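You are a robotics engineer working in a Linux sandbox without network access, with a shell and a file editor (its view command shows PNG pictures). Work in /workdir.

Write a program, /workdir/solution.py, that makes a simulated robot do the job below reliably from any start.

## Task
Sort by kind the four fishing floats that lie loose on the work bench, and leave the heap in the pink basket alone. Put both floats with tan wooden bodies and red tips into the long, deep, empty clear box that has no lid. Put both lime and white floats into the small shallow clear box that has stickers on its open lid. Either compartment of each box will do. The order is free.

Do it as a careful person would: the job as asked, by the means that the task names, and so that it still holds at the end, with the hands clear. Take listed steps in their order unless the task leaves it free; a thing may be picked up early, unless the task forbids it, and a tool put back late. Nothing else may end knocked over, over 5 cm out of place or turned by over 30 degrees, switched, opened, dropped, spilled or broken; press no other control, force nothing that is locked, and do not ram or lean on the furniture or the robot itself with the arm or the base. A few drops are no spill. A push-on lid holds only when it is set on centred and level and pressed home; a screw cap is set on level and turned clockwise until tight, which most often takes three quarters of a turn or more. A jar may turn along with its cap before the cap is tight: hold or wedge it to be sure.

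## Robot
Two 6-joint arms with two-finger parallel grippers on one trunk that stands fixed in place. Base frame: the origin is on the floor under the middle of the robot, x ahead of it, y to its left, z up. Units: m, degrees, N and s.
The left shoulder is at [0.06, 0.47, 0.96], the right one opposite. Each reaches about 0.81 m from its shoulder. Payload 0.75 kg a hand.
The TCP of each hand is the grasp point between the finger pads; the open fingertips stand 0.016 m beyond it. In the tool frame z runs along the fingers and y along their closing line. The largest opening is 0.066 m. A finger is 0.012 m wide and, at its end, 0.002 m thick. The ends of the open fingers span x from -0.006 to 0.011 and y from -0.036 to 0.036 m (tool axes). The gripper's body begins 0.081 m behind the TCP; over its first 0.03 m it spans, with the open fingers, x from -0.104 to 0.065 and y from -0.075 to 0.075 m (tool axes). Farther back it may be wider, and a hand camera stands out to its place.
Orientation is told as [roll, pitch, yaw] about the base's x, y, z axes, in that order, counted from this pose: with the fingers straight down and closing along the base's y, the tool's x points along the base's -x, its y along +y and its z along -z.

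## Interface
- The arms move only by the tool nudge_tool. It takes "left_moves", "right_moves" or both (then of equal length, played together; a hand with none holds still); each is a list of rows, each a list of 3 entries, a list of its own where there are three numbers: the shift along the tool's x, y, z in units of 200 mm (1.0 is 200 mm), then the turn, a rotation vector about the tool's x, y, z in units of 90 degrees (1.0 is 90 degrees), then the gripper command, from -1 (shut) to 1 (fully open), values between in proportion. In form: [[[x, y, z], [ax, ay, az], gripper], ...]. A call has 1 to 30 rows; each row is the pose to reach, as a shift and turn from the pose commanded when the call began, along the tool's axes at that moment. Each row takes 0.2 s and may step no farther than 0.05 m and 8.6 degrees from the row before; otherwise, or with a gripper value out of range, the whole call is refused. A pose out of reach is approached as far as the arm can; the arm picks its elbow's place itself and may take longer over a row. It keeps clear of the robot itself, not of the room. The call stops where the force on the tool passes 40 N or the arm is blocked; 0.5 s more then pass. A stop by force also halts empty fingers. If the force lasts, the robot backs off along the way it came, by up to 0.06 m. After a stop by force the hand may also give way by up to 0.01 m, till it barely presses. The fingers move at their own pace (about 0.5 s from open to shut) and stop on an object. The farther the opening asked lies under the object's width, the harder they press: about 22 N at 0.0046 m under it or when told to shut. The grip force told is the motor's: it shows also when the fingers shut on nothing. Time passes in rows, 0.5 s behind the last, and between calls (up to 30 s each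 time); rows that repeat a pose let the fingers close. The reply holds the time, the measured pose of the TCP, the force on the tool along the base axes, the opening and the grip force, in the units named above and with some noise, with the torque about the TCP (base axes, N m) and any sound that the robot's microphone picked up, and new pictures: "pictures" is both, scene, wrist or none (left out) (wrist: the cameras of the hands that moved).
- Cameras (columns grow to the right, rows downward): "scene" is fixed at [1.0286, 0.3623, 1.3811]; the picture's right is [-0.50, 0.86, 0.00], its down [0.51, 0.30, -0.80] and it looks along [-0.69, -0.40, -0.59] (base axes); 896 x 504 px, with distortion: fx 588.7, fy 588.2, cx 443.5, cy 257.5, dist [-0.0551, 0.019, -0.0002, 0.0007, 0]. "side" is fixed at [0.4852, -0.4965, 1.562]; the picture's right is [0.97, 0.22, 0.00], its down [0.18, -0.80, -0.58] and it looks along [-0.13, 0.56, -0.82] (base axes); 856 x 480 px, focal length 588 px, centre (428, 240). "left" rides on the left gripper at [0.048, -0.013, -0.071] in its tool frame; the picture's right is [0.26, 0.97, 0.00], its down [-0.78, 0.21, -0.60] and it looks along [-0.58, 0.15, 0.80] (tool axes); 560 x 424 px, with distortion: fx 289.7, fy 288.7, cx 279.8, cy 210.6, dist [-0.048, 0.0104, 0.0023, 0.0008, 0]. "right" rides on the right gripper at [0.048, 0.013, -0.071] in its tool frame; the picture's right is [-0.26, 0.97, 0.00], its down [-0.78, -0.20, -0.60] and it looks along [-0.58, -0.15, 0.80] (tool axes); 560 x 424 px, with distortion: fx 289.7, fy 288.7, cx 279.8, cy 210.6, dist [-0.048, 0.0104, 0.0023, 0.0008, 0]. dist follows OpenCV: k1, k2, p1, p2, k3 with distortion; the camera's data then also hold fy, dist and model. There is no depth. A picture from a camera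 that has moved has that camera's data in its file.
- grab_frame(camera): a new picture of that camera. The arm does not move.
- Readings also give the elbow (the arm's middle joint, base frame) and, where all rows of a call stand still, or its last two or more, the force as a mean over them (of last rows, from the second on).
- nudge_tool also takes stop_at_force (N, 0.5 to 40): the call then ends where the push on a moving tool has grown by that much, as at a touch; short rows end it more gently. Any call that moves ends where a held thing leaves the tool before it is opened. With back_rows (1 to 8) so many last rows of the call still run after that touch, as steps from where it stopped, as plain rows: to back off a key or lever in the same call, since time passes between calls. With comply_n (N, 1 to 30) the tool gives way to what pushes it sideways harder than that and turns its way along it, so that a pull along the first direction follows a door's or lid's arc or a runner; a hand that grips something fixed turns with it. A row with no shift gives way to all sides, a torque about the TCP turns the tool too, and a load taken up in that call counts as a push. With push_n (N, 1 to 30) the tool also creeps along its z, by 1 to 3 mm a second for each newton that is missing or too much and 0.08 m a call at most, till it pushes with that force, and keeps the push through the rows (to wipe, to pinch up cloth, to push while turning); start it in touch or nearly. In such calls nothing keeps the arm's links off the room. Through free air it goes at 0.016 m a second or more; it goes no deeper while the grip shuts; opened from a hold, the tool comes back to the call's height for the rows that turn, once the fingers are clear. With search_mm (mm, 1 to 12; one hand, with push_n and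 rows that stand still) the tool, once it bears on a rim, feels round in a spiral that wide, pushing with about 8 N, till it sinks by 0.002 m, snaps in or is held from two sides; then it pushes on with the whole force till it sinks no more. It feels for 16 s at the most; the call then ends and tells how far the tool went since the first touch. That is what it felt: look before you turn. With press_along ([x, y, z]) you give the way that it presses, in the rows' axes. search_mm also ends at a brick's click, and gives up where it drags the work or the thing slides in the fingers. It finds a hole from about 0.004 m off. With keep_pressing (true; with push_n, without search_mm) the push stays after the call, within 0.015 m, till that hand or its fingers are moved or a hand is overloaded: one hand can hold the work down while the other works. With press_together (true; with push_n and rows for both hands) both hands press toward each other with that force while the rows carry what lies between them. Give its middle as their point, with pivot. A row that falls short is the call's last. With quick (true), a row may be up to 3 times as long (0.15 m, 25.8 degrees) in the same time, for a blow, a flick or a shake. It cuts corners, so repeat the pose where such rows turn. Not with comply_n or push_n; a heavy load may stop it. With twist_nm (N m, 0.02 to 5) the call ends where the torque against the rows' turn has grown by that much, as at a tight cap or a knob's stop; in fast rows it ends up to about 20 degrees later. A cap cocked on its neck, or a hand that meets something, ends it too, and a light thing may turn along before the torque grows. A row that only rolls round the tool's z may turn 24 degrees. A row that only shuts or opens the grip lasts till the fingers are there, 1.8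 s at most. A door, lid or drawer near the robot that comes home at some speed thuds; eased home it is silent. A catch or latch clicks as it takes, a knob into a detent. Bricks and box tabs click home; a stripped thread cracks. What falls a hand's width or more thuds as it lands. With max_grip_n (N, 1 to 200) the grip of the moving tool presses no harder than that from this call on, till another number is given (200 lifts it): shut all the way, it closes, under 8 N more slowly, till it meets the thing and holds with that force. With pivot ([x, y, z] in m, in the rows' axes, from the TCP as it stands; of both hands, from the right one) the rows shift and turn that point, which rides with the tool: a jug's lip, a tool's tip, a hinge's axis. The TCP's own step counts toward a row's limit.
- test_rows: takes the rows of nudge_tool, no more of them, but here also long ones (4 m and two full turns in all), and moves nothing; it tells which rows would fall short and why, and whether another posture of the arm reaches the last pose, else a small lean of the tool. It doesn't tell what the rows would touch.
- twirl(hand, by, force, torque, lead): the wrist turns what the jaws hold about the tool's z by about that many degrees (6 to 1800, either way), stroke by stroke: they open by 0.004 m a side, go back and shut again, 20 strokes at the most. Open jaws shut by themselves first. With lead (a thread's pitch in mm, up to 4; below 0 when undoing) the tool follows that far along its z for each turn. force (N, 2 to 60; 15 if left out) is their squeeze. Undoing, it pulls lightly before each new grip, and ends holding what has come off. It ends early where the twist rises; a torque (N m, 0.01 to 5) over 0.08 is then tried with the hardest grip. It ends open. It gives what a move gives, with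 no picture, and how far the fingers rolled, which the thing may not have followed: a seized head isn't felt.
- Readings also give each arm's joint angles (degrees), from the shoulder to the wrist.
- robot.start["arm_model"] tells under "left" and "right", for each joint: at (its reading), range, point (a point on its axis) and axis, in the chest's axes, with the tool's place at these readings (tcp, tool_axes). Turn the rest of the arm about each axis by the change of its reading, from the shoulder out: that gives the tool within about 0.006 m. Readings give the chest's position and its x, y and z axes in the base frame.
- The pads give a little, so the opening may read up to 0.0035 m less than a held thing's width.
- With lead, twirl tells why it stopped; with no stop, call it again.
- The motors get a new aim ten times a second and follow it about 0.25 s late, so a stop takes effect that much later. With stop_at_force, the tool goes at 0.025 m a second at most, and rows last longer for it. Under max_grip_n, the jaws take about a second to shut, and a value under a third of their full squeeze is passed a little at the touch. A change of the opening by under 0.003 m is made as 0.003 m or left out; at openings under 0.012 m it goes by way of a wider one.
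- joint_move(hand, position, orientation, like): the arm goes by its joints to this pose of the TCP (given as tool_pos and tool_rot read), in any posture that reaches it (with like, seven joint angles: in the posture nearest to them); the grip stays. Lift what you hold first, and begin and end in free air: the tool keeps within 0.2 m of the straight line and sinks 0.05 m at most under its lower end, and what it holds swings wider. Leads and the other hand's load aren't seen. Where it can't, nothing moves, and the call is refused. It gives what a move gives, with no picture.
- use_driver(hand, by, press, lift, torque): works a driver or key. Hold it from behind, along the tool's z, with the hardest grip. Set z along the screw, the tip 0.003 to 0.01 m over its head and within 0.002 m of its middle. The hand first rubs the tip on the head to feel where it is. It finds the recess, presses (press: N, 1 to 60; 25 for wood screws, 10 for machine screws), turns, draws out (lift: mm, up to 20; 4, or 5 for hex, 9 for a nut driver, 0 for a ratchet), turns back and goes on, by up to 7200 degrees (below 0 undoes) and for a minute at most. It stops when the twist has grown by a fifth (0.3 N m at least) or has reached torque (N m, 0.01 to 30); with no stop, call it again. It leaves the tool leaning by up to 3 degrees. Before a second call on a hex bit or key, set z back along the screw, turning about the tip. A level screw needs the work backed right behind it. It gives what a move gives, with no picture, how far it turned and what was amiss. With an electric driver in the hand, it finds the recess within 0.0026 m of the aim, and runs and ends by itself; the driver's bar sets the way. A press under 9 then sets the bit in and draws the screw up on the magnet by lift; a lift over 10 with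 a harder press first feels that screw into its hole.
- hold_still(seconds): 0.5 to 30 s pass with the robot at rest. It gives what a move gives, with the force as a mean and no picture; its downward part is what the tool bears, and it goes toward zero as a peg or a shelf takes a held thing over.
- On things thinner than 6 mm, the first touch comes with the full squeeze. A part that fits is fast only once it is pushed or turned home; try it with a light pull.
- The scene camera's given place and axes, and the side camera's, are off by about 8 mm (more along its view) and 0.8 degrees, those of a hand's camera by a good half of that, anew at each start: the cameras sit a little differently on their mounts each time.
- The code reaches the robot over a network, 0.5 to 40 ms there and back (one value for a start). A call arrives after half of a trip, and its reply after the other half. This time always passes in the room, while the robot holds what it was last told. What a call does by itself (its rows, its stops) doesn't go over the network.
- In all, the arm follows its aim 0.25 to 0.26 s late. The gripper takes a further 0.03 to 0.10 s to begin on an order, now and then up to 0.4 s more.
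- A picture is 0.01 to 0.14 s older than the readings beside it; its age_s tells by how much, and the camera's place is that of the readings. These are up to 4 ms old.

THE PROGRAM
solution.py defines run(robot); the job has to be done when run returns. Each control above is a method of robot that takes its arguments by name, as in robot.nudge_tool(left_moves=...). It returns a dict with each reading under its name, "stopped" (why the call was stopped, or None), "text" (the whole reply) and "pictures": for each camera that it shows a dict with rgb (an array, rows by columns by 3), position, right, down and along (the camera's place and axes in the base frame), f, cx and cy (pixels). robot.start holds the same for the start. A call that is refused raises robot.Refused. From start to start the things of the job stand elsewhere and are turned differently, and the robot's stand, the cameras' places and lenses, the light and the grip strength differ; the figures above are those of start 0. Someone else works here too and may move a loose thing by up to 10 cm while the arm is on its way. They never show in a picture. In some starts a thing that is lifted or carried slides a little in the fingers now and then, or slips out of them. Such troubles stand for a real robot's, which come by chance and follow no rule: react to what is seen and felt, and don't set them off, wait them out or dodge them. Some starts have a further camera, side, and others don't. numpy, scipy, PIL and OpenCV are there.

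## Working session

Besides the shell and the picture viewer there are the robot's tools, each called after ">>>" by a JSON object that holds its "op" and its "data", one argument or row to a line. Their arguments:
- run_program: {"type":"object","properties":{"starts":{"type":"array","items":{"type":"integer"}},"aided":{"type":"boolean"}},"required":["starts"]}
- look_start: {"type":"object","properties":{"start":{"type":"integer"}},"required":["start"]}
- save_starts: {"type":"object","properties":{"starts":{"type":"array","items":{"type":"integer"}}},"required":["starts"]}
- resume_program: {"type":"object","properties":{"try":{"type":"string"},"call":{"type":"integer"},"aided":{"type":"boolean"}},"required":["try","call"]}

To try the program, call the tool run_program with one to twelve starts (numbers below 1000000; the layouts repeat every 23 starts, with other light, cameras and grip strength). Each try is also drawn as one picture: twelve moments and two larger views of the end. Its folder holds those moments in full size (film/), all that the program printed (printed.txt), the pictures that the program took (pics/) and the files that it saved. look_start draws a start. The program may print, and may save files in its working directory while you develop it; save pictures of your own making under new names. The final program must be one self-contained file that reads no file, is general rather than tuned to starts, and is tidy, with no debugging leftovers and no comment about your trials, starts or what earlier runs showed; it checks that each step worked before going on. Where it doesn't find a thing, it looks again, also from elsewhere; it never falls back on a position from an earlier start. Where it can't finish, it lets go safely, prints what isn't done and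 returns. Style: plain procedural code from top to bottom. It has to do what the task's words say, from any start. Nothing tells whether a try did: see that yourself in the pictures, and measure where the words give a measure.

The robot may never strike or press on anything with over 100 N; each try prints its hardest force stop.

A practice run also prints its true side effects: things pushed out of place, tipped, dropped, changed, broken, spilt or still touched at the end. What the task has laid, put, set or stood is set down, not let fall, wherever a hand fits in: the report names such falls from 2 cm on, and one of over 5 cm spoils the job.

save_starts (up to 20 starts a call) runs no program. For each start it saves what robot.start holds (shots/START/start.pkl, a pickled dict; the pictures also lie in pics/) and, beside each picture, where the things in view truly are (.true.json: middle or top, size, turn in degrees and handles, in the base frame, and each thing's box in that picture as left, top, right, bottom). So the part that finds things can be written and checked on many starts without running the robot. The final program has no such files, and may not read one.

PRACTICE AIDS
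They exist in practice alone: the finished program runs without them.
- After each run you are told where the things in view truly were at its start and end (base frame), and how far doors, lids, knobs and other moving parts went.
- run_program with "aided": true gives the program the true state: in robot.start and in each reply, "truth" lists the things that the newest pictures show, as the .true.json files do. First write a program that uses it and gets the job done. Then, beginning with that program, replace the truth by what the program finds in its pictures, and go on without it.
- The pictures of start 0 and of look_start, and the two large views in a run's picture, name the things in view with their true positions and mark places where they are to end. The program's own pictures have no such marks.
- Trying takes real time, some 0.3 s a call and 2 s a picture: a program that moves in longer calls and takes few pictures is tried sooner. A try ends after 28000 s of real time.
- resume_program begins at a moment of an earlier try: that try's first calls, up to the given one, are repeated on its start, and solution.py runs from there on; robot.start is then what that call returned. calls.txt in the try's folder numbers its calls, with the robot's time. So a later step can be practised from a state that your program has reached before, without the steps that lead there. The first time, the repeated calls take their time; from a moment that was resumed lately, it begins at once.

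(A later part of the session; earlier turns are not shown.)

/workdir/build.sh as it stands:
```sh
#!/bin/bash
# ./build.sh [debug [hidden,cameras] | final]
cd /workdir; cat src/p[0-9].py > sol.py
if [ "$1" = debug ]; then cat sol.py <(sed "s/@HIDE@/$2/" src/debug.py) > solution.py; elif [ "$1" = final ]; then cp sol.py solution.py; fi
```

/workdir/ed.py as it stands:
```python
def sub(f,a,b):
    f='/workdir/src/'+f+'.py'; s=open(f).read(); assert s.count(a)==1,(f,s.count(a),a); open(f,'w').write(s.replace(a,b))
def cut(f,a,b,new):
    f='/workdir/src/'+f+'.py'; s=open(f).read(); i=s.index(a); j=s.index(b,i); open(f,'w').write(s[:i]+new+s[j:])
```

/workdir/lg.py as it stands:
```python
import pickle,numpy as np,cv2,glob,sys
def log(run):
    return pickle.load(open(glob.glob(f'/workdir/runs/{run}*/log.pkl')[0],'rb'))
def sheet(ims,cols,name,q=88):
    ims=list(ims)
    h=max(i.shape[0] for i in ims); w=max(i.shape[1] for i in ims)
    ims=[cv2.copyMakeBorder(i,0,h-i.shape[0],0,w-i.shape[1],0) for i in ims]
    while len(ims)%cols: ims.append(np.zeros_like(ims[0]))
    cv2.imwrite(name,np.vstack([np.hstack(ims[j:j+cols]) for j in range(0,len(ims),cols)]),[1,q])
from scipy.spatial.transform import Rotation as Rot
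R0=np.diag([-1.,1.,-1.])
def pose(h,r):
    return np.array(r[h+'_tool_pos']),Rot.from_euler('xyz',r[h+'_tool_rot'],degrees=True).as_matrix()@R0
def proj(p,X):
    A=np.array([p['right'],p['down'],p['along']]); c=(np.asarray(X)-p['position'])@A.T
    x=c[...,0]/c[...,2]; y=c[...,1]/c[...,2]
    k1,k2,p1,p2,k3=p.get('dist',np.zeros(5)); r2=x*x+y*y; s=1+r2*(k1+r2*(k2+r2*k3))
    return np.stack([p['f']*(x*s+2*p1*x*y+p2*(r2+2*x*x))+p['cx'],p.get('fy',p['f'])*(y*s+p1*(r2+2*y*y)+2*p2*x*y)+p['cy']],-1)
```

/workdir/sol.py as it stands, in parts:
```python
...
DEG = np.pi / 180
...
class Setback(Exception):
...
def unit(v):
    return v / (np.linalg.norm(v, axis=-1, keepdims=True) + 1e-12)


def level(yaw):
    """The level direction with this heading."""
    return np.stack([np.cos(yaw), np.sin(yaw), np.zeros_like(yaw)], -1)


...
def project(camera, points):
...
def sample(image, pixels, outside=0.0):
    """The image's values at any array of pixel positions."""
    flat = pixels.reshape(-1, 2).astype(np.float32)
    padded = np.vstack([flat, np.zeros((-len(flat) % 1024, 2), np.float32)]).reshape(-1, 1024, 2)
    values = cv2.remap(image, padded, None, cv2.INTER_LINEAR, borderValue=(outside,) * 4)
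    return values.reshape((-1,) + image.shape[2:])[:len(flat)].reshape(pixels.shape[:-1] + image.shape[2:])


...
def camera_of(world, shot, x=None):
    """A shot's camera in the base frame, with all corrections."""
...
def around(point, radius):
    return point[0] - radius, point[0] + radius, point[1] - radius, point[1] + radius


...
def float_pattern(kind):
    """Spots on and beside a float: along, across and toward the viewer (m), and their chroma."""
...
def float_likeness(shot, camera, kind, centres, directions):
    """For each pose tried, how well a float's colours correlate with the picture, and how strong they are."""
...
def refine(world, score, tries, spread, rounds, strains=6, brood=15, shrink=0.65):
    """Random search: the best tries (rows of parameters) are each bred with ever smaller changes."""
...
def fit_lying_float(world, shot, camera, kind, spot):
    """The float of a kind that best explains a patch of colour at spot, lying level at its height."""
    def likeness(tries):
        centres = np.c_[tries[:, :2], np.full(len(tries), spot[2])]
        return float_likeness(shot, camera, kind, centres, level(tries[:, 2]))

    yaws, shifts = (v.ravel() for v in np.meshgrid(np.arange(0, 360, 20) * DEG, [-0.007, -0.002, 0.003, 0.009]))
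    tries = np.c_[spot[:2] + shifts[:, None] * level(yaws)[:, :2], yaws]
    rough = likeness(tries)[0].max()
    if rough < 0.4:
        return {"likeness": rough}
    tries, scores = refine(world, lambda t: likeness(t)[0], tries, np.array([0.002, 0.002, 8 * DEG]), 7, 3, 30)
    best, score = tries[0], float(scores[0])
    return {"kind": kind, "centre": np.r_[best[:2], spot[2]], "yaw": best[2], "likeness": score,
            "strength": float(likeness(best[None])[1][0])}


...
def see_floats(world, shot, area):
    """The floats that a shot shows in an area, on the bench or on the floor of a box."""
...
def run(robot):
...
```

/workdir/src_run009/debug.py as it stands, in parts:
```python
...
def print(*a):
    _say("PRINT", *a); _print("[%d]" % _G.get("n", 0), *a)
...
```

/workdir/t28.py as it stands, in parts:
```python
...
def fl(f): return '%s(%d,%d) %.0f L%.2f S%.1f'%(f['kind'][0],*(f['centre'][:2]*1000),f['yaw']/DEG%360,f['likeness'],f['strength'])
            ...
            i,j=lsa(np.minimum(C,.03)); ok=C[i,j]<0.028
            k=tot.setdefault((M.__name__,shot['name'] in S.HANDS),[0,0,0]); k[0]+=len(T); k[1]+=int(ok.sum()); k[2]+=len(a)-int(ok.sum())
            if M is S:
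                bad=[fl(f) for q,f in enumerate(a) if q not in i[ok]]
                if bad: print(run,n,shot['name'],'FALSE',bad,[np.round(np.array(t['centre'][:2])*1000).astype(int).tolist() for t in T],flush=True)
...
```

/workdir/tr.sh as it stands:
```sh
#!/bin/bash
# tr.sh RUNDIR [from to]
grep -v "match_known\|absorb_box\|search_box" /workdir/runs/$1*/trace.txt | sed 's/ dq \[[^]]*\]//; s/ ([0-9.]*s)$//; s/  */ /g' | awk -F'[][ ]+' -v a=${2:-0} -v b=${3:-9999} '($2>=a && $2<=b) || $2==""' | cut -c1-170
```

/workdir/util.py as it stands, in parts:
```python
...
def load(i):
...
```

>>> {"op": "run_program", "data": {
  "starts": [12,14,16,18,20,32,33,30],
  "aided": true
}}

```text
start 12: the program ran to its end; ended at 311 s after 176 calls; force stops 0; side effects: none; picture: runs/011_start12/film.png
truly, at the start (base frame, m): wooden float middle [0.592, 0.21, 0.766], turned -21.0 degrees; deep sorting box middle [0.638, 0.108, 0.791], turned 41.0 degrees; wooden float middle [0.532, 0.195, 0.766], turned 90.0 degrees; large lime float middle [0.368, 0.001, 0.767], turned 43.0 degrees; labelled sorting box middle [0.456, -0.175, 0.775], turned -77.0 degrees; large lime float middle [0.277, -0.011, 0.767], turned -137.0 degrees; labelled sorting box lid middle [0.545, -0.153, 0.785], turned to 179.5 degrees (shut 0.0, open 182.0); white jar lid middle [0.654, -0.046, 0.767], turned -135.0 degrees
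truly, at the end (base frame, m): wooden float middle [0.635, 0.085, 0.769], turned -45.0 degrees; deep sorting box middle [0.639, 0.107, 0.791], turned 41.0 degrees; wooden float middle [0.612, 0.063, 0.769], turned 137.0 degrees; large lime float middle [0.476, -0.204, 0.77], turned 12.0 degrees; labelled sorting box middle [0.456, -0.175, 0.775], turned -77.0 degrees; large lime float middle [0.45, -0.132, 0.77], turned -168.0 degrees; dish cloth middle [0.474, -0.575, 0.801], its own corners [[0.465, -0.41, 0.801], [0.312, -0.577, 0.802], [0.481, -0.733, 0.801], [0.634, -0.565, 0.801]], 100% lying open; labelled sorting box lid middle [0.545, -0.153, 0.785], turned to 179.6 degrees (shut 0.0, open 182.0); test glass middle [0.707, -0.311, 0.822], turned -135.0 degrees
truly, parts that move: labelled sorting box lid turns from 0 (shut) to 182 (open) degrees: 179.5 at the start, 179.5 to 179.6 on the way, 179.6 at the end; scale tare button slides from 0 (shut) to 2 (open) mm: -0 at the start, -0 to -0 on the way, -0 at the end; swivel box lid turns from 0 (shut) to 182 (open) degrees: -0 at the start, -0 to -0 on the way, -0 at the end
[51] a lime float is set down in the shallow box
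[87] a wooden float is set down in the deep box
[94] setback: the lime float has moved
[131] a wooden float is set down in the deep box
[167] a lime float is set down in the shallow box
[176] done: both wooden floats lie in the deep box and both lime floats in the shallow box

start 14: the program ran to its end; ended at 299 s after 167 calls; force stops 0; side effects: none; picture: runs/011_start14/film.png
truly, at the start (base frame, m): wooden float middle [0.645, 0.232, 0.766], turned -29.0 degrees; deep sorting box middle [0.622, 0.085, 0.791], turned -135.0 degrees; wooden float middle [0.479, 0.158, 0.766], turned -107.0 degrees; large lime float middle [0.426, 0.064, 0.767], turned 170.0 degrees; labelled sorting box middle [0.537, -0.167, 0.775], turned 0.0 degrees; large lime float middle [0.341, -0.011, 0.767], turned 91.0 degrees; labelled sorting box lid middle [0.537, -0.075, 0.785], turned to 179.5 degrees (shut 0.0, open 182.0); white jar lid middle [0.654, -0.046, 0.767], turned -135.0 degrees
truly, at the end (base frame, m): wooden float middle [0.606, 0.05, 0.769], turned -39.0 degrees; deep sorting box middle [0.623, 0.085, 0.791], turned -135.0 degrees; wooden float middle [0.594, 0.031, 0.769], turned -43.0 degrees; large lime float middle [0.501, -0.152, 0.77], turned -142.0 degrees; labelled sorting box middle [0.537, -0.167, 0.775], turned 0.0 degrees; large lime float middle [0.509, -0.179, 0.77], turned 30.0 degrees; dish cloth middle [0.474, -0.575, 0.801], its own corners [[0.465, -0.41, 0.801], [0.312, -0.578, 0.802], [0.481, -0.733, 0.801], [0.633, -0.565, 0.801]], 100% lying open
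truly, parts that move: labelled sorting box lid turns from 0 (shut) to 182 (open) degrees: 179.5 at the start, 179.5 to 179.5 on the way, 179.5 at the end; scale tare button slides from 0 (shut) to 2 (open) mm: -0 at the start, -0 to -0 on the way, -0 at the end; swivel box lid turns from 0 (shut) to 182 (open) degrees: -0 at the start, -0 to -0 on the way, -0 at the end; top right small parts cabinet drawer slides from 0 (shut) to 117 (open) mm: 0 at the start, 0 to 0 on the way, 0 at the end
[56] a wooden float is set down in the deep box
[89] a lime float is set down in the shallow box
[124] a wooden float is set down in the deep box
[158] a lime float is set down in the shallow box
[167] done: both wooden floats lie in the deep box and both lime floats in the shallow box

start 16: the program ran to its end; ended at 287 s after 163 calls; force stops 0; side effects: none; picture: runs/011_start16/film.png
truly, at the start (base frame, m): wooden float middle [0.643, 0.247, 0.766], turned 99.0 degrees; deep sorting box middle [0.603, 0.077, 0.791], turned -137.0 degrees; wooden float middle [0.48, 0.163, 0.766], turned -112.0 degrees; large lime float middle [0.37, 0.023, 0.767], turned -101.0 degrees; labelled sorting box middle [0.467, -0.167, 0.775], turned -100.0 degrees; large lime float middle [0.315, -0.04, 0.767], turned -153.0 degrees; labelled sorting box lid middle [0.558, -0.183, 0.785], turned to 179.5 degrees (shut 0.0, open 182.0); white jar lid middle [0.654, -0.046, 0.767], turned -135.0 degrees
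truly, at the end (base frame, m): wooden float middle [0.589, 0.046, 0.769], turned 134.0 degrees; deep sorting box middle [0.603, 0.077, 0.791], turned -137.0 degrees; wooden float middle [0.568, 0.025, 0.769], turned -51.0 degrees; large lime float middle [0.467, -0.205, 0.77], turned 163.0 degrees; labelled sorting box middle [0.467, -0.167, 0.775], turned -100.0 degrees; large lime float middle [0.469, -0.131, 0.77], turned -132.0 degrees; dish cloth middle [0.474, -0.575, 0.801], its own corners [[0.465, -0.41, 0.801], [0.312, -0.577, 0.802], [0.481, -0.733, 0.801], [0.634, -0.565, 0.801]], 100% lying open; labelled sorting box lid middle [0.558, -0.183, 0.785], turned to 179.7 degrees (shut 0.0, open 182.0); test glass middle [0.707, -0.311, 0.822], turned -135.0 degrees
truly, parts that move: labelled sorting box lid turns from 0 (shut) to 182 (open) degrees: 179.5 at the start, 179.5 to 179.7 on the way, 179.7 at the end; scale tare button slides from 0 (shut) to 2 (open) mm: -0 at the start, -0 to -0 on the way, -0 at the end; swivel box lid turns from 0 (shut) to 182 (open) degrees: -0 at the start, -0 to -0 on the way, -0 at the end
[50] a lime float is set down in the shallow box
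[85] a wooden float is set down in the deep box
[118] a lime float is set down in the shallow box
[154] a wooden float is set down in the deep box
[163] done: both wooden floats lie in the deep box and both lime floats in the shallow box

start 18: the program ran to its end; ended at 289 s after 167 calls; force stops 0; side effects: none; picture: runs/011_start18/film.png
truly, at the start (base frame, m): wooden float middle [0.569, 0.157, 0.766], turned 106.0 degrees; deep sorting box middle [0.622, 0.085, 0.791], turned -135.0 degrees; wooden float middle [0.416, 0.118, 0.766], turned -103.0 degrees; large lime float middle [0.505, -0.047, 0.767], turned 21.0 degrees; labelled sorting box middle [0.514, -0.179, 0.775], turned -57.0 degrees; large lime float middle [0.409, -0.075, 0.767], turned 41.0 degrees; labelled sorting box lid middle [0.591, -0.129, 0.785], turned to 179.5 degrees (shut 0.0, open 182.0); white jar lid middle [0.654, -0.046, 0.767], turned -135.0 degrees
truly, at the end (base frame, m): wooden float middle [0.605, 0.044, 0.769], turned 159.0 degrees; deep sorting box middle [0.624, 0.084, 0.791], turned -135.0 degrees; wooden float middle [0.599, 0.033, 0.769], turned 149.0 degrees; large lime float middle [0.494, -0.149, 0.77], turned -16.0 degrees; labelled sorting box middle [0.514, -0.179, 0.775], turned -57.0 degrees; large lime float middle [0.53, -0.204, 0.77], turned 29.0 degrees; dish cloth middle [0.474, -0.575, 0.801], its own corners [[0.465, -0.41, 0.801], [0.312, -0.578, 0.802], [0.481, -0.733, 0.801], [0.633, -0.565, 0.801]], 100% lying open; labelled sorting box lid middle [0.591, -0.129, 0.785], turned to 179.6 degrees (shut 0.0, open 182.0); test glass middle [0.707, -0.311, 0.822], turned -135.0 degrees
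truly, parts that move: labelled sorting box lid turns from 0 (shut) to 182 (open) degrees: 179.5 at the start, 179.5 to 179.6 on the way, 179.6 at the end; scale tare button slides from 0 (shut) to 2 (open) mm: -0 at the start, -0 to -0 on the way, -0 at the end; swivel box lid turns from 0 (shut) to 182 (open) degrees: -0 at the start, -0 to -0 on the way, -0 at the end; middle right small parts cabinet drawer slides from 0 (shut) to 117 (open) mm: 0 at the start, 0 to 0 on the way, 0 at the end
[57] a wooden float is set down in the deep box
[89] a lime float is set down in the shallow box
[125] a wooden float is set down in the deep box
[158] a lime float is set down in the shallow box
[167] done: both wooden floats lie in the deep box and both lime floats in the shallow box

start 20: the program ran to its end; ended at 359 s after 191 calls; force stops 0; side effects: none; picture: runs/011_start20/film.png
truly, at the start (base frame, m): wooden float middle [0.541, 0.213, 0.766], turned -134.0 degrees; deep sorting box middle [0.622, 0.085, 0.791], turned -135.0 degrees; wooden float middle [0.504, 0.215, 0.766], turned -140.0 degrees; large lime float middle [0.435, 0.064, 0.767], turned 41.0 degrees; labelled sorting box middle [0.5, -0.138, 0.775], turned 10.0 degrees; large lime float middle [0.397, -0.029, 0.767], turned -140.0 degrees; labelled sorting box lid middle [0.483, -0.048, 0.785], turned to 179.5 degrees (shut 0.0, open 182.0); white jar lid middle [0.654, -0.046, 0.767], turned -135.0 degrees
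truly, at the end (base frame, m): wooden float middle [0.595, 0.034, 0.769], turned 133.0 degrees; deep sorting box middle [0.622, 0.085, 0.791], turned -135.0 degrees; wooden float middle [0.618, 0.059, 0.769], turned -44.0 degrees; large lime float middle [0.541, -0.15, 0.77], turned 46.0 degrees; labelled sorting box middle [0.511, -0.151, 0.775], turned 9.0 degrees; large lime float middle [0.477, -0.14, 0.77], turned -34.0 degrees; dish cloth middle [0.474, -0.575, 0.801], its own corners [[0.465, -0.41, 0.801], [0.312, -0.578, 0.802], [0.481, -0.733, 0.801], [0.633, -0.565, 0.801]], 100% lying open; labelled sorting box lid middle [0.497, -0.061, 0.783], turned to 182.0 degrees (shut 0.0, open 182.0); test glass middle [0.707, -0.311, 0.822], turned -135.0 degrees
truly, parts that move: labelled sorting box lid turns from 0 (shut) to 182 (open) degrees: 179.5 at the start, 177.5 to 182 on the way, 182 at the end; scale tare button slides from 0 (shut) to 2 (open) mm: -0 at the start, -0 to -0 on the way, -0 at the end; swivel box lid turns from 0 (shut) to 182 (open) degrees: -0 at the start, -0 to -0 on the way, -0 at the end
[35] setback: the fingers have missed the float
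[73] a wooden float is set down in the deep box
[110] a lime float is set down in the shallow box
[143] a lime float is set down in the shallow box
[182] a wooden float is set down in the deep box
[191] done: both wooden floats lie in the deep box and both lime floats in the shallow box

start 32: the program ran to its end; ended at 284 s after 166 calls; force stops 0; side effects: none; picture: runs/011_start32/film.png
truly, at the start (base frame, m): wooden float middle [0.568, 0.263, 0.766], turned 54.0 degrees; deep sorting box middle [0.622, 0.085, 0.791], turned -135.0 degrees; wooden float middle [0.561, 0.193, 0.766], turned -45.0 degrees; large lime float middle [0.481, 0.035, 0.767], turned 138.0 degrees; labelled sorting box middle [0.453, -0.094, 0.775], turned 170.0 degrees; large lime float middle [0.316, -0.054, 0.767], turned -78.0 degrees; labelled sorting box lid middle [0.438, -0.184, 0.785], turned to 179.5 degrees (shut 0.0, open 182.0); white jar lid middle [0.654, -0.046, 0.767], turned -135.0 degrees
truly, at the end (base frame, m): wooden float middle [0.597, 0.038, 0.769], turned -44.0 degrees; deep sorting box middle [0.622, 0.085, 0.791], turned -135.0 degrees; wooden float middle [0.612, 0.057, 0.769], turned -46.0 degrees; large lime float middle [0.418, -0.114, 0.77], turned 134.0 degrees; labelled sorting box middle [0.453, -0.094, 0.775], turned 170.0 degrees; large lime float middle [0.489, -0.101, 0.77], turned -160.0 degrees; dish cloth middle [0.474, -0.575, 0.801], its own corners [[0.465, -0.41, 0.801], [0.312, -0.578, 0.802], [0.481, -0.733, 0.801], [0.633, -0.565, 0.801]], 100% lying open; labelled sorting box lid middle [0.438, -0.184, 0.785], turned to 179.5 degrees (shut 0.0, open 182.0)
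truly, parts that move: labelled sorting box lid turns from 0 (shut) to 182 (open) degrees: 179.5 at the start, 179.5 to 179.5 on the way, 179.5 at the end; scale tare button slides from 0 (shut) to 2 (open) mm: -0 at the start, -0 to -0 on the way, -0 at the end; swivel box lid turns from 0 (shut) to 182 (open) degrees: -0 at the start, -0 to -0 on the way, -0 at the end
[50] a lime float is set down in the shallow box
[86] a wooden float is set down in the deep box
[122] a wooden float is set down in the deep box
[157] a lime float is set down in the shallow box
[166] done: both wooden floats lie in the deep box and both lime floats in the shallow box

start 33: the program ran to its end; ended at 367 s after 199 calls; force stops 0; side effects: none; picture: runs/011_start33/film.png
truly, at the start (base frame, m): wooden float middle [0.596, 0.226, 0.766], turned -116.0 degrees; deep sorting box middle [0.658, 0.12, 0.791], turned -135.0 degrees; wooden float middle [0.514, 0.168, 0.766], turned -87.0 degrees; large lime float middle [0.516, 0.061, 0.767], turned -11.0 degrees; labelled sorting box middle [0.545, -0.112, 0.775], turned 14.0 degrees; large lime float middle [0.334, -0.014, 0.767], turned -32.0 degrees; labelled sorting box lid middle [0.523, -0.022, 0.785], turned to 179.5 degrees (shut 0.0, open 182.0)
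truly, at the end (base frame, m): wooden float middle [0.646, 0.093, 0.769], turned 110.0 degrees; deep sorting box middle [0.658, 0.12, 0.791], turned -135.0 degrees; wooden float middle [0.629, 0.07, 0.769], turned 132.0 degrees; large lime float middle [0.579, -0.103, 0.77], turned -131.0 degrees; labelled sorting box middle [0.545, -0.112, 0.775], turned 14.0 degrees; large lime float middle [0.517, -0.122, 0.77], turned -125.0 degrees; dish cloth middle [0.509, -0.54, 0.801], its own corners [[0.5, -0.374, 0.801], [0.348, -0.542, 0.802], [0.516, -0.698, 0.801], [0.669, -0.53, 0.801]], 100% lying open
truly, parts that move: labelled sorting box lid turns from 0 (shut) to 182 (open) degrees: 179.5 at the start, 179.5 to 179.5 on the way, 179.5 at the end; scale tare button slides from 0 (shut) to 2 (open) mm: -0 at the start, -0 to -0 on the way, -0 at the end; swivel box lid turns from 0 (shut) to 182 (open) degrees: -0 at the start, -0 to -0 on the way, -0 at the end; top right small parts cabinet drawer slides from 0 (shut) to 117 (open) mm: 0 at the start, 0 to 0 on the way, 0 at the end
[51] a lime float is set down in the shallow box
[88] a wooden float is set down in the deep box
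[124] a wooden float is set down in the deep box
[157] a lime float is set down for the other hand
[190] a lime float is set down in the shallow box
[199] done: both wooden floats lie in the deep box and both lime floats in the shallow box

start 30: the program ran to its end; ended at 500 s after 249 calls; force stops 0; side effects: none; picture: runs/011_start30/film.png
truly, at the start (base frame, m): wooden float middle [0.631, 0.333, 0.766], turned 172.0 degrees; deep sorting box middle [0.658, 0.12, 0.791], turned -135.0 degrees; wooden float middle [0.611, 0.249, 0.766], turned 27.0 degrees; large lime float middle [0.524, 0.047, 0.767], turned -34.0 degrees; labelled sorting box middle [0.507, -0.132, 0.775], turned -134.0 degrees; large lime float middle [0.377, 0.061, 0.767], turned 113.0 degrees; labelled sorting box lid middle [0.574, -0.196, 0.785], turned to 179.5 degrees (shut 0.0, open 182.0); white jar lid middle [0.689, -0.01, 0.767], turned -135.0 degrees
truly, at the end (base frame, m): wooden float middle [0.627, 0.06, 0.769], turned 178.0 degrees; deep sorting box middle [0.658, 0.12, 0.791], turned -135.0 degrees; wooden float middle [0.642, 0.084, 0.769], turned -53.0 degrees; large lime float middle [0.477, -0.151, 0.77], turned -105.0 degrees; labelled sorting box middle [0.507, -0.132, 0.775], turned -134.0 degrees; large lime float middle [0.505, -0.168, 0.77], turned -107.0 degrees; dish cloth middle [0.51, -0.54, 0.801], its own corners [[0.5, -0.374, 0.801], [0.348, -0.542, 0.802], [0.516, -0.697, 0.801], [0.669, -0.53, 0.801]], 100% lying open; labelled sorting box lid middle [0.574, -0.195, 0.785], turned to 179.6 degrees (shut 0.0, open 182.0)
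truly, parts that move: labelled sorting box lid turns from 0 (shut) to 182 (open) degrees: 179.5 at the start, 179.5 to 179.6 on the way, 179.6 at the end; scale tare button slides from 0 (shut) to 2 (open) mm: -0 at the start, -0 to -0 on the way, -0 at the end; swivel box lid turns from 0 (shut) to 182 (open) degrees: -0 at the start, -0 to -0 on the way, -0 at the end
[55] a wooden float is set down in the deep box
[93] a wooden float is set down in the deep box
[98] setback: the lime float isn't where it was
[131] a lime float is set down for the other hand
[164] a lime float is set down in the shallow box
[179] setback: the lime float isn't where it was
[195] setback: the lime float isn't where it was
[240] a lime float is set down in the shallow box
[249] done: both wooden floats lie in the deep box and both lime floats in the shallow box
```

```bash
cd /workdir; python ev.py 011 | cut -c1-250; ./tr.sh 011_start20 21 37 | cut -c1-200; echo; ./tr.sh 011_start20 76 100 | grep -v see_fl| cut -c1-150
```

```text
011_start12 falls 47:11 83:6 127:11 163:5 | 
011_start14 falls 52:14 85:4 120:13 154:12 | 
011_start16 falls 46:6 81:14 114:7 150:9 | 
011_start18 falls 53:6 85:8 121:12 154:4 | 
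011_start20 falls 69:9 106:4 139:3 178:16 | 89 labe 3mm; 91 labe 17mm
011_start30 falls 51:11 87:7 127:4 160:4 | 87 wooden moved 13mm
011_start32 falls 82:16 118:15 151:6 | 
011_start33 falls 47:7 84:7 120:17 186:7 | 
[ 21 49.0] calibrate_mount True [-1.8 -3.4 7.1 0. 0.1 0.4]
[ 21 49.0] calibrate right [-0.6 -0.1 -0. 1.6 -0.4 -1.5 -2.5 0.6 0.3 -1.9 -3.2 7. 0.1 0.2 0.4]
[ 21 49.0] see_floats scene wooden [544.7 215.3 766.4] 226 L0.86 S0.6 | lime [434.2 64.1 766.4] 41 L0.91 S0.8 | wooden [507.6 217.4 766.4] 221 L0.85 S0.6 | lime [402. -21
[ 21 49.0] see_floats side wooden [503.8 213.8 766.4] 223 L0.90 S0.8 | wooden [541.5 212.2 766.4] 228 L0.90 S0.8
[ 21 49.0] plan_transfer left g 0.8 [-1. -2. -1. 29.] r 5.5 deep [ -6. -2. 34. -60. -16. 1.] fall 10
[ 22 59.1] drive right n15 at [ 312. -401. 1000.] err [ 1.6 -0.7 0.2] F [14.4, 5.1, 1.8] w 0.0659
[ 23 63.5] drive left n18 at [469. 189. 908.] err [0.1 0.3 2.4] F [-15.7, 11.3, -1.5] w 0.0659
[ 24 63.5] see_floats left wooden [503.3 215.1 766.4] 220 L0.93 S0.8 | wooden [540.8 213.2 766.4] 226 L0.94 S0.9
[ 24 63.5] plan_grasp left g 0.9 [-0. -2. -1. 29.]
[ 25 66.8] drive left n11 at [506. 217. 816.] err [ 0.3 -0.7 1.6] F [2.4, -1.4, 6.0] w 0.0291
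[ 26 66.8] see_floats left wooden [502.4 215.3 766.4] 219 L0.91 S0.9
[ 26 66.8] plan_grasp left g 0.8 [-0. -2. -1. 29.]
[ 27 69.0] drive left n5 at [507. 217. 793.] err [ 1.4 -1.1 1.6] F [3.2, -3.1, 5.5] w 0.0291
[ 28 70.0] drive left n1 at [507. 218. 786.] err [1.5 0.1 0.8] F [2.0, -2.2, 4.8] w 0.0291
[ 29 71.0] drive left n1 at [506. 219. 780.] err [0.8 0.6 0.1] F [1.8, -0.4, 6.2] w 0.0291
[ 30 71.9] drive left n1 at [506. 218. 777.] err [0.9 0.4 0.6] F [2.3, -1.7, 6.1] w 0.0288
[ 31 72.9] drive left n1 at [506. 218. 777.] err [1.1 0.3 3.1] F [0.3, -1.5, 10.2] w 0.0285
[ 32 73.8] drive left n1 at [506. 218. 777.] err [1.2 0.1 5.5] F [-2.2, 1.1, 12.2] w 0.0282
[ 33 75.0] lower short 8.4
[ 34 81.0] set_fingers left 0.000 -> 0.0243 11.2N z 777.0
[ 35 83.2] set_fingers left 0.029 -> 0.0288 0.2N z 777.0
[ 35 83.2] PRINT setback: the fingers have missed the float
[ 36 85.9] drive left n10 at [505. 219. 870.] err [-0.5 -0.5 -0.3] F [0.2, -0.6, -8.5] w 0.0288
[ 37 87.3] set_fingers left 0.066 -> 0.0659 0.1N z 870.4

[ 76 149.3] plan_transfer right g 4.2 [-30. -0. 14. 34.] r 2.0 shallow [-64. 18. 2. -35. 17. 3.] fall 5
[ 78 164.0] drive right n30 at [405. -22. 912.] err [-2.1 -0.2 0.5] F [-14.1, -23.1, -3.8] w 0.0659
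[ 79 164.0] plan_grasp right g 3.7 [-28. 0. 14. 34.]
[ 80 167.8] drive right n11 at [394. -26. 814.] err [-0.4 0.8 0.7] F [2.7, 2.9, 5.9] w 0.0339
[ 81 167.8] plan_grasp right g 4.1 [-30. -0. 14. 34.]
[ 82 170.0] drive right n5 at [393. -25. 790.] err [-0.8 1. -0.5] F [1.3, 1.9, 5.5] w 0.0339
[ 83 170.9] drive right n1 at [393. -25. 785.] err [-0.8 1.3 1.1] F [3.2, 4.3, 6.1] w 0.0339
[ 84 171.9] drive right n1 at [394. -25. 780.] err [-0.7 1.2 0.8] F [3.1, 5.8, 6.4] w 0.0339
[ 85 172.9] drive right n1 at [394. -25. 778.] err [-0.5 1.4 2.7] F [1.9, 3.8, 7.8] w 0.0342
[ 86 173.8] drive right n1 at [394. -24. 778.] err [-0.5 1.5 5.2] F [1.7, 1.9, 10.4] w 0.0342
[ 87 175.0] lower short 10.5
[ 88 177.7] TRUTH large lime float [0.397, -0.024, 0.767] -171.0 4
[ 88 177.7] set_fingers right 0.000 -> 0.0118 12.8N z 778.4
[ 89 179.3] TRUTH labelled sorting box [0.5, -0.139, 0.778] 10.0 4
[ 89 179.3] TRUTH large lime float [0.397, -0.026, 0.794] -170.0 4
[ 89 179.3] drive right n4 at [394. -26. 806.] err [-0.1 -0.3 0. ] F [2.4, 4.6, -8.9] w 0.0118
[ 90 179.3] see_held_float (array([ 4. , -0. , 10.7]), array([-0.97, 0. , -0.24])) -> (array([7.9, 0. , 9.5]), array([-0.95, -0. , -0.3 ]), np.float64
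[ 90 179.3] plan_release r 3.0 shallow [-69. 16. 2. -37. 18. 3.] fall 7
[ 90 179.3] carry_height 0.825
[ 91 185.0] TRUTH labelled sorting box [0.511, -0.151, 0.775] 9.0 0
[ 91 185.0] TRUTH large lime float [0.426, -0.093, 0.812] 83.0 24
[ 92 190.0] TRUTH large lime float [0.462, -0.131, 0.814] -31.0 9
[ 92 190.0] drive right n44 at [ 469. -135. 825.] err [ 0.2 -1.4 -0.1] F [-19.9, -13.3, 0.8] w 0.0118
[ 93 190.0] see_held_float (array([7.9, 0. , 9.5]), array([-0.95, -0. , -0.3 ])) -> (array([10.2, 0. , 10. ]), array([-0.96, -0.01, -0.29]), np.float6
[ 94 190.0] plan_release r 3.4 shallow [-73. 15. 4. -39. 19. 3.] fall 7
[ 94 190.0] carry_height 0.825
[ 95 193.4] TRUTH large lime float [0.475, -0.142, 0.814] -37.0 10
[ 95 193.4] drive right n3 at [ 481. -146. 826.] err [ 0.3 -1.5 0.6] F [21.9, 14.0, -4.7] w 0.0118
[ 96 193.4] see_held_float (array([10.2, 0. , 10. ]), array([-0.96, -0.01, -0.29])) -> (array([ 9.7, 0. , 10.9]), array([-0.95, -0.05, -0.32]), np.flo
[ 96 193.4] plan_release r 2.6 shallow [-65. 14. 6. -37. 19. 3.] fall 6
[ 96 193.4] carry_height 0.825
[ 97 195.5] TRUTH large lime float [0.476, -0.14, 0.807] -30.0 15
[ 97 195.5] drive right n5 at [ 482. -144. 819.] err [0.1 0.2 1.7] F [4.8, 2.0, 6.0] w 0.0118
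[ 98 196.5] TRUTH large lime float [0.475, -0.14, 0.798] -30.0 15
[ 98 196.5] drive right n1 at [ 481. -144. 810.] err [-0.8 -0.2 1.6] F [4.8, 3.3, 5.1] w 0.0118
[ 99 197.4] TRUTH large lime float [0.475, -0.14, 0.79] -30.0 15
[ 99 197.4] drive right n1 at [ 482. -144. 802.] err [-0.6 -0.5 0.9] F [4.8, 2.5, 6.3] w 0.0118
[100 198.4] TRUTH large lime float [0.475, -0.14, 0.784] -30.0 15
[100 198.4] drive right n1 at [ 481. -144. 795.] err [-0.9 -0.6 -0.7] F [0.9, -0.1, 5.1] w 0.0118
```

```bash
cd /workdir && ./tr.sh 011_start12 89 95 | cut -c1-200; echo; ./tr.sh 011_start30 95 99; ./tr.sh 011_start30 172 180; ./tr.sh 011_start30 190 212
```

```text
[ 90 153.6] see_floats scene lime [ 446.8 -134.5 769.4] 194 L0.88 S0.7 | lime [355.8 -5.6 766.4] 46 L0.89 S0.6 | wooden [583.9 206.6 766.4] 340 L0.85 S0.5 | wooden [605.7
[ 90 153.6] see_floats side wooden [583.8 208.2 766.4] 338 L0.82 S0.5 | lime [355.4 -4.9 766.4] 43 L0.85 S0.5 | wooden [605.1 60.8 769.4] 137 L0.80 S0.4 | lime [ 446.7 -1
[ 90 153.6] plan_transfer right g 0.0 [ 0. 0. -1. 29.] r 2.2 shallow [-74. 6. -5. 30. -12. 5.] fall 6
[ 91 163.9] drive right n19 at [328. -37. 907.] err [ 0.7 -0.9 1.4] F [-12.0, -18.4, -2.9] w 0.0659
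[ 92 163.9] see_floats right lime [357.7 -4.6 766.4] 44 L0.93 S0.7 | lime [ 446.5 -134. 769.4] 195 L0.98 S1.1
[ 92 163.9] plan_grasp right g 0.0 [ 0. 0. -1. 29.]
[ 93 167.6] drive right n12 at [363. -2. 816.] err [ 2.5 -0. 1.6] F [3.2, 4.5, 6.2] w 0.0291
[ 94 167.6] see_floats right lime [359. -2.8 766.4] 227 L0.74 S0.6
[ 94 167.6] PRINT setback: the lime float has moved
[ 95 170.0] drive right n7 at [364. -2. 868.] err [ 0.7 -0. -1.5] F [-0.3, -0.1, -7.7] w 0.0291

[ 96 173.1] see_floats scene lime [523.1 49.4 766.4] 323 L0.90 S0.2 | lime [381. 57.5 766.4] 113 L0.90 S0.7 | wooden [630.8 61.2 769.4] 179 L0.81 S0.5
[ 96 173.1] see_floats side lime [381.2 57.3 766.4] 114 L0.91 S0.7 | lime [524. 47.8 766.4] 327 L0.90 S0.8 | wooden [631.3 59.7 769.4] 177 L0.84 S0.6 | wooden [645.8 83.8
[ 96 173.1] plan_transfer right g 1.5 [-10. 0. -23. 31.] r 1.6 shallow [-20. -9. 0. 35. -4. 1.] fall 6
[ 97 182.8] drive right n20 at [404. -30. 878.] err [-0.4 1.5 -1.7] F [-16.7, -15.9, -1.2] w 0.0661
[ 98 182.8] see_floats right lime [526.9 50.3 766.4] 327 L0.92 S0.8
[ 98 182.8] PRINT setback: the lime float isn't where it was
[ 99 188.0] drive right n20 at [ 312. -402. 1001.] err [ 2. -2. 1.4] F [13.3, 2.5, 2.6] w 0.0661
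[172 321.3] see_floats right lime [ 480.3 -146.6 769.4] 255 L0.92 S0.7 | lime [380.5 61. 766.4] 247 L0.73 S0.4
[173 326.1] drive right n16 at [ 519. -222. 959.] err [-0.5 -1. -0.7] F [-24.8, -12.2, -6.6] w 0.0661
[174 326.1] see_floats right lime [ 479.3 -146.1 769.4] 253 L0.94 S0.7 | lime [378.2 63.9 766.4] 259 L0.75 S0.3
[176 334.3] drive right n31 at [427. -95. 958.] err [ 0. 0.5 -1.6] F [-20.0, -19.8, -6.5] w 0.0661
[177 334.3] see_floats right lime [ 480. -147.6 769.4] 255 L0.92 S0.7 | wooden [630.8 62.3 769.4] 178 L0.91 S0.3
[177 334.3] plan_transfer right g 0.7 [ -2. -0. -19. 29.] r 2.0 shallow [-78. -2. -6. 35. 14. 5.] fall 7
[178 344.9] drive right n23 at [360. -17. 888.] err [0.1 0.2 1.7] F [14.1, 17.5, -1.6] w 0.0661
[179 344.9] see_floats right 
[179 344.9] PRINT setback: the lime float isn't where it was
[180 349.9] drive right n20 at [ 310. -400. 1000.] err [ 0.2 -0. 0.1] F [14.1, 4.1, 2.5] w 0.0661
[191 377.5] drive right n31 at [426. -96. 958.] err [-0.1 -0.6 -1.6] F [-12.6, -12.0, -4.2] w 0.0661
[192 377.5] see_floats right lime [ 479.8 -147.2 769.4] 255 L0.92 S0.8 | wooden [631. 62.7 769.4] 178 L0.87 S0.3
[192 377.5] plan_transfer right g 0.8 [ -4. 0. -20. 31.] r 2.1 shallow [-24. -7. 12. 29. 12. 7.] fall 8
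[194 388.8] drive right n25 at [371. -21. 888.] err [0.2 0.2 3.2] F [15.1, 16.1, -0.8] w 0.0661
[195 388.8] see_floats right 
[195 388.8] PRINT setback: the lime float isn't where it was
[196 393.8] drive right n20 at [ 310. -399. 999.] err [-0.5 1.4 -0.7] F [13.7, 3.8, 2.3] w 0.0661
[198 393.8] see_floats scene lime [379.4 57.9 766.4] 114 L0.90 S0.7 | wooden [629.7 61.7 769.4] 179 L0.81 S0.5 | lime [ 478.5 -147.2 769.4] 257 L0.85 S0.6
[198 393.8] see_floats side lime [380.3 57.6 766.4] 115 L0.91 S0.8 | wooden [630.3 60.2 769.4] 177 L0.84 S0.6 | wooden [645. 84. 769.4] 309 L0.75 S0.4 | lime [ 480.5 -148
[199 400.7] drive left n17 at [553. 184. 943.] err [-1. -0.6 1.5] F [-20.9, 13.6, -5.0] w 0.0655
[200 400.7] see_floats left wooden [631.3 62. 769.4] 176 L0.89 S0.7 | wooden [646.1 86. 769.4] 307 L0.86 S0.6
[201 406.1] drive left n17 at [ 330. 420. 1001.] err [ 0.4 -0.3 0.7] F [12.6, -3.9, 1.6] w 0.0655
[202 409.5] drive right n13 at [ 435. -186. 958.] err [-1.8 -1.3 -1.8] F [-17.1, -11.4, -4.9] w 0.0661
[203 409.5] see_floats right lime [ 480.6 -146.6 769.4] 255 L0.90 S0.7 | lime [381.5 55.8 766.4] 117 L0.73 S0.5
[204 414.3] drive right n16 at [ 520. -223. 959.] err [ 0.7 -1.9 -0.6] F [-25.1, -11.4, -7.6] w 0.0661
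[205 414.3] see_floats right lime [ 479.2 -146.2 769.4] 253 L0.94 S0.7
[207 422.6] drive right n31 at [426. -96. 959.] err [ 0.2 -1.3 -1.1] F [-20.2, -19.2, -6.6] w 0.0661
[208 422.6] see_floats right lime [ 479.7 -147.6 769.4] 254 L0.89 S0.7
[208 422.6] plan_transfer right g 1.7 [-11. -0. 23. 33.] r 1.8 shallow [ 42. -11. 7. 28. 17. 1.] fall 6
[209 432.0] drive right n12 at [384. 35. 912.] err [ 0.3 -0.4 1.6] F [-4.6, -5.5, 1.1] w 0.0661
[210 432.0] see_floats right lime [381.6 58.1 766.4] 113 L0.90 S0.7
[210 432.0] plan_grasp right g 1.6 [-10. 0. 22. 33.]
[211 435.3] drive right n11 at [383. 50. 815.] err [-0.4 -0.9 1.8] F [3.1, 3.9, 4.9] w 0.0329
[212 435.3] see_floats right lime [382.1 57.6 766.4] 113 L0.93 S0.7
[212 435.3] plan_grasp right g 1.6 [-10. 0. 22. 33.]
```

```bash
cd /workdir && cat > hv.py <<'E'
import sys,cv2,numpy as np,pickle,glob
from lg import sheet
ims=[]
for a in sys.argv[1:]:
    if 'start' in a: L=pickle.load(open(sorted(glob.glob(f'/workdir/runs/{a}*/log.pkl'),key=len)[0],'rb')); run=a; continue
    for k,p in L[int(a)][2]['pictures'].items():
        im=cv2.imdecode(p['rgb'],1)[...,::-1].copy(); cv2.putText(im,f'{run[4:]} {a} {k}',(5,20),0,.6,(0,255,255),2); ims.append(im)
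sheet(ims,min(3,len(ims)),'v.jpg')
E
python hv.py 011_start20 26 79 81 011_start12 94 011_start30 98 179
```

```text
(no output)
```

View /workdir/v.jpg

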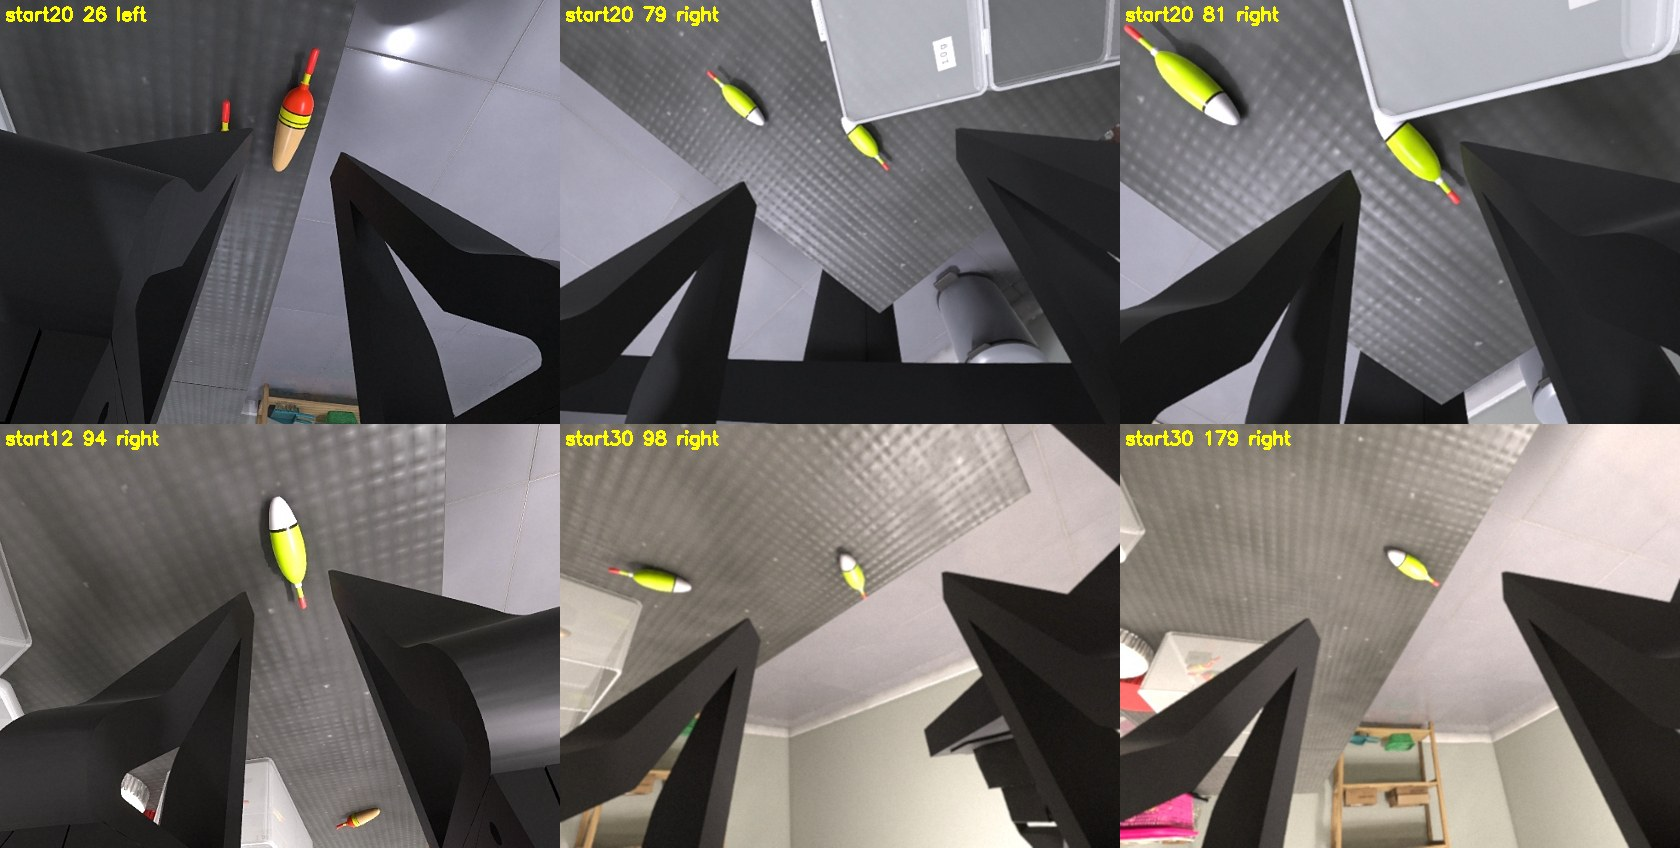

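```bash
cd /workdir && sed -i 's#return pickle.load(open(glob.glob(f./workdir/runs/{run}\*/log.pkl.)\[0\],.rb.))#return pickle.load(open(sorted(glob.glob(f"/workdir/runs/{run}*/log.pkl"),key=len)[0],"rb"))#' lg.py && head -3 lg.py && cat > t29.py <<'E'
import sys,numpy as np,cv2,rp,sol as S
from sol import DEG
from lg import sheet
ims=[]
for run,n,c,yaw in (('011_start12',94,(357.7,-4.6),44),('011_start30',98,(381.6,58.1),113),('011_start30',179,(381.6,58.1),113),('011_start30',172,(381.6,58.1),113)):
    w,shot,im=rp.at(run,n); cam=S.camera_of(w,shot); z=S.BENCH+S.FLOAT_RADIUS
    def lk(t): return S.float_likeness(shot,cam,'lime',np.c_[t[:,:2],np.full(len(t),z)],S.level(t[:,2]))[0]
    t0=np.array([c[0]/1e3,c[1]/1e3,yaw*DEG])
    t,s=S.refine(w,lk,t0+w['rng'].normal(size=(2000,3))*[.004,.004,.1],np.array([.001,.001,.05]),6)
    print(run,n,t[0]/[.001,.001,DEG],s[0],[(round(f['yaw']/DEG),round(f['likeness'],2)) for f in S.see_floats(w,shot,S.around(t0,.03))])
    spots,col=S.float_pattern('lime'); cen=np.r_[t[0,:2],z]; d=S.level(t[0,2]); ac=S.unit(np.cross(cam['position']-cen,d)); P=S.project(cam,cen+spots@np.array([d,ac,np.cross(d,ac)]))
    c0=S.project(cam,cen); R=75 if n==94 else 37; Z=450/(2*R); x0,y0=(c0-R).astype(int)
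    crop=cv2.resize(cv2.copyMakeBorder(im,100,100,100,100,0)[y0+100:y0+100+2*R,x0+100:x0+100+2*R],(450,450),interpolation=cv2.INTER_CUBIC)
    for p,cc in zip(P,col): cv2.circle(crop,tuple(((p-[x0,y0]+.5)*Z).astype(int).tolist()),2,(255,0,0) if not cc.any() else (0,0,255) if cc[1]>100 else (0,90,0),-1)
    ims.append(crop)
sheet(ims,4,'v.jpg')
E
OMP_NUM_THREADS=1 python t29.py
```

```text
import pickle,numpy as np,cv2,glob,sys
def log(run):
    return pickle.load(open(sorted(glob.glob(f"/workdir/runs/{run}*/log.pkl"),key=len)[0],"rb"))
011_start12 94 [358.17  -4.82  43.82] 0.9366088 [(227, 0.74)]
011_start30 98 [384.19  58.23 113.8 ] 0.80024576 []
011_start30 179 [380.34  57.19 111.4 ] 0.8121517 []
011_start30 172 [381.39  59.31 114.75] 0.81592673 [(249, 0.73)]
```

View /workdir/v.jpg

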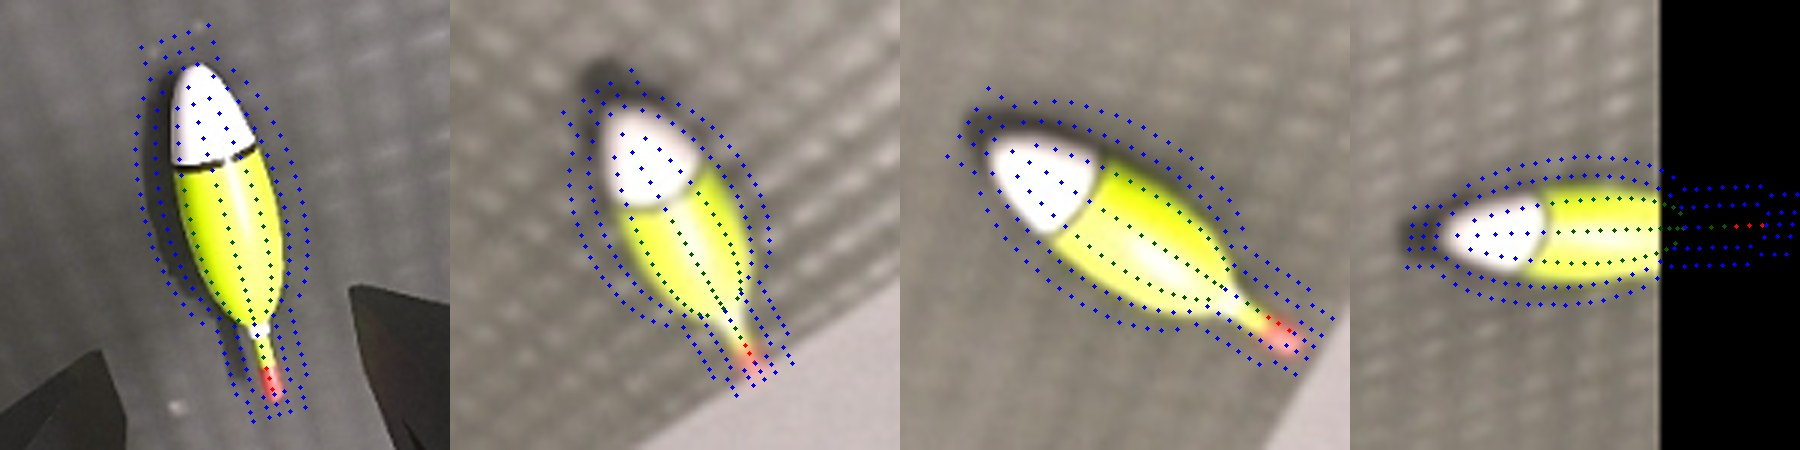

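```bash
cd /workdir && cp sol.py sol_old.py && python - <<'E'
from ed import *
cut('p2','    yaws, shifts = (v.ravel()','    return {"kind": kind, "centre": np.r_[best[:2]','''    grid = np.meshgrid(np.arange(0, 360, 20) * DEG, [-0.007, -0.002, 0.003, 0.009], [-0.0035, 0, 0.0035])
    yaws, along, across = (values.reshape(-1, 1) for values in grid)
    tries = np.c_[spot[:2] + along * np.c_[np.cos(yaws), np.sin(yaws)] + across * np.c_[-np.sin(yaws), np.cos(yaws)], yaws]
    rough = likeness(tries)[0]
    if rough.max() < 0.4:
        return {"likeness": rough.max()}
    turned = np.cos(tries[:, 2] - tries[rough.argmax(), 2]) < 0
    tries = np.vstack([tries[side][np.argsort(-rough[side])[:3]] for side in (turned, ~turned)])
    tries, scores = refine(world, lambda t: likeness(t)[0], tries, np.array([0.002, 0.002, 8 * DEG]), 7, 6, 24)
    best, score = tries[0], float(scores[0])
''')
E
./build.sh; export OMP_NUM_THREADS=1; python t29.py; python - <<'E'
s=open('/workdir/t28.py').read()
s=s.replace("            if M is S:\n","""            flips=[fl(a[p]) for p,q in zip(i[ok],j[ok]) if np.cos(a[p]['yaw']-T[q]['yaw']*DEG)<0.8]; k[3]+=len(flips)
            if M is S and shot['name'] in S.HANDS:
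                cam=S.camera_of(w,shot)
                for q,t in enumerate(T):
                    px=S.project(cam,np.array(t['centre'])+np.outer([-.015,0,.015],S.level(np.array(t['yaw']*DEG))))
                    if q not in j[ok] and np.linalg.norm(cam['position']-t['centre'])<0.28 and S.sample(shot['clear'],px).min()>.99: print(run,n,'MISS',t['name'],t['centre'],flush=True)
            if M is S:
""").replace("[0,0,0])","[0,0,0,0])")
open('/workdir/t28.py','w').write(s)
E
R=($(ls runs | grep "^0\(10\|11\)")); (timeout 570 python t28.py ${R[@]:0:7} > o1.txt 2>&1 & timeout 570 python t28.py ${R[@]:7} > o2.txt 2>&1; wait); cat o1.txt o2.txt | cut -c1-220
```

```text
011_start12 94 [358.17  -4.82  43.82] 0.9366088 [(44, 0.94)]
011_start30 98 [384.19  58.23 113.8 ] 0.80024576 [(114, 0.8)]
011_start30 179 [380.34  57.19 111.4 ] 0.8121517 [(111, 0.81)]
011_start30 172 [381.39  59.31 114.75] 0.81592673 [(113, 0.82)]
010_start13 58 left FALSE ['l(445,56) 221 L0.74 S0.5'] [[573, 226], [555, 148], [444, 48], [509, -174]]
010_start13 134 MISS wooden float [0.584, 0.025, 0.769]
010_start19 97 side FALSE ['l(421,116) 219 L0.77 S0.5'] [[643, 88], [661, 107], [422, 109], [372, 58]]
010_start22 131 MISS wooden float [0.577, 0.011, 0.769]
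{('sol_old', True): [512, 278, 0, 1], ('sol', True): [512, 284, 1, 1], ('sol_old', False): [252, 240, 0, 2], ('sol', False): [252, 239, 1, 2]}
011_start14 94 MISS wooden float [0.645, 0.232, 0.766]
011_start14 131 MISS wooden float [0.606, 0.05, 0.769]
{('sol_old', True): [476, 244, 0, 9], ('sol', True): [476, 251, 0, 3], ('sol_old', False): [264, 224, 0, 0], ('sol', False): [264, 229, 0, 0]}
```

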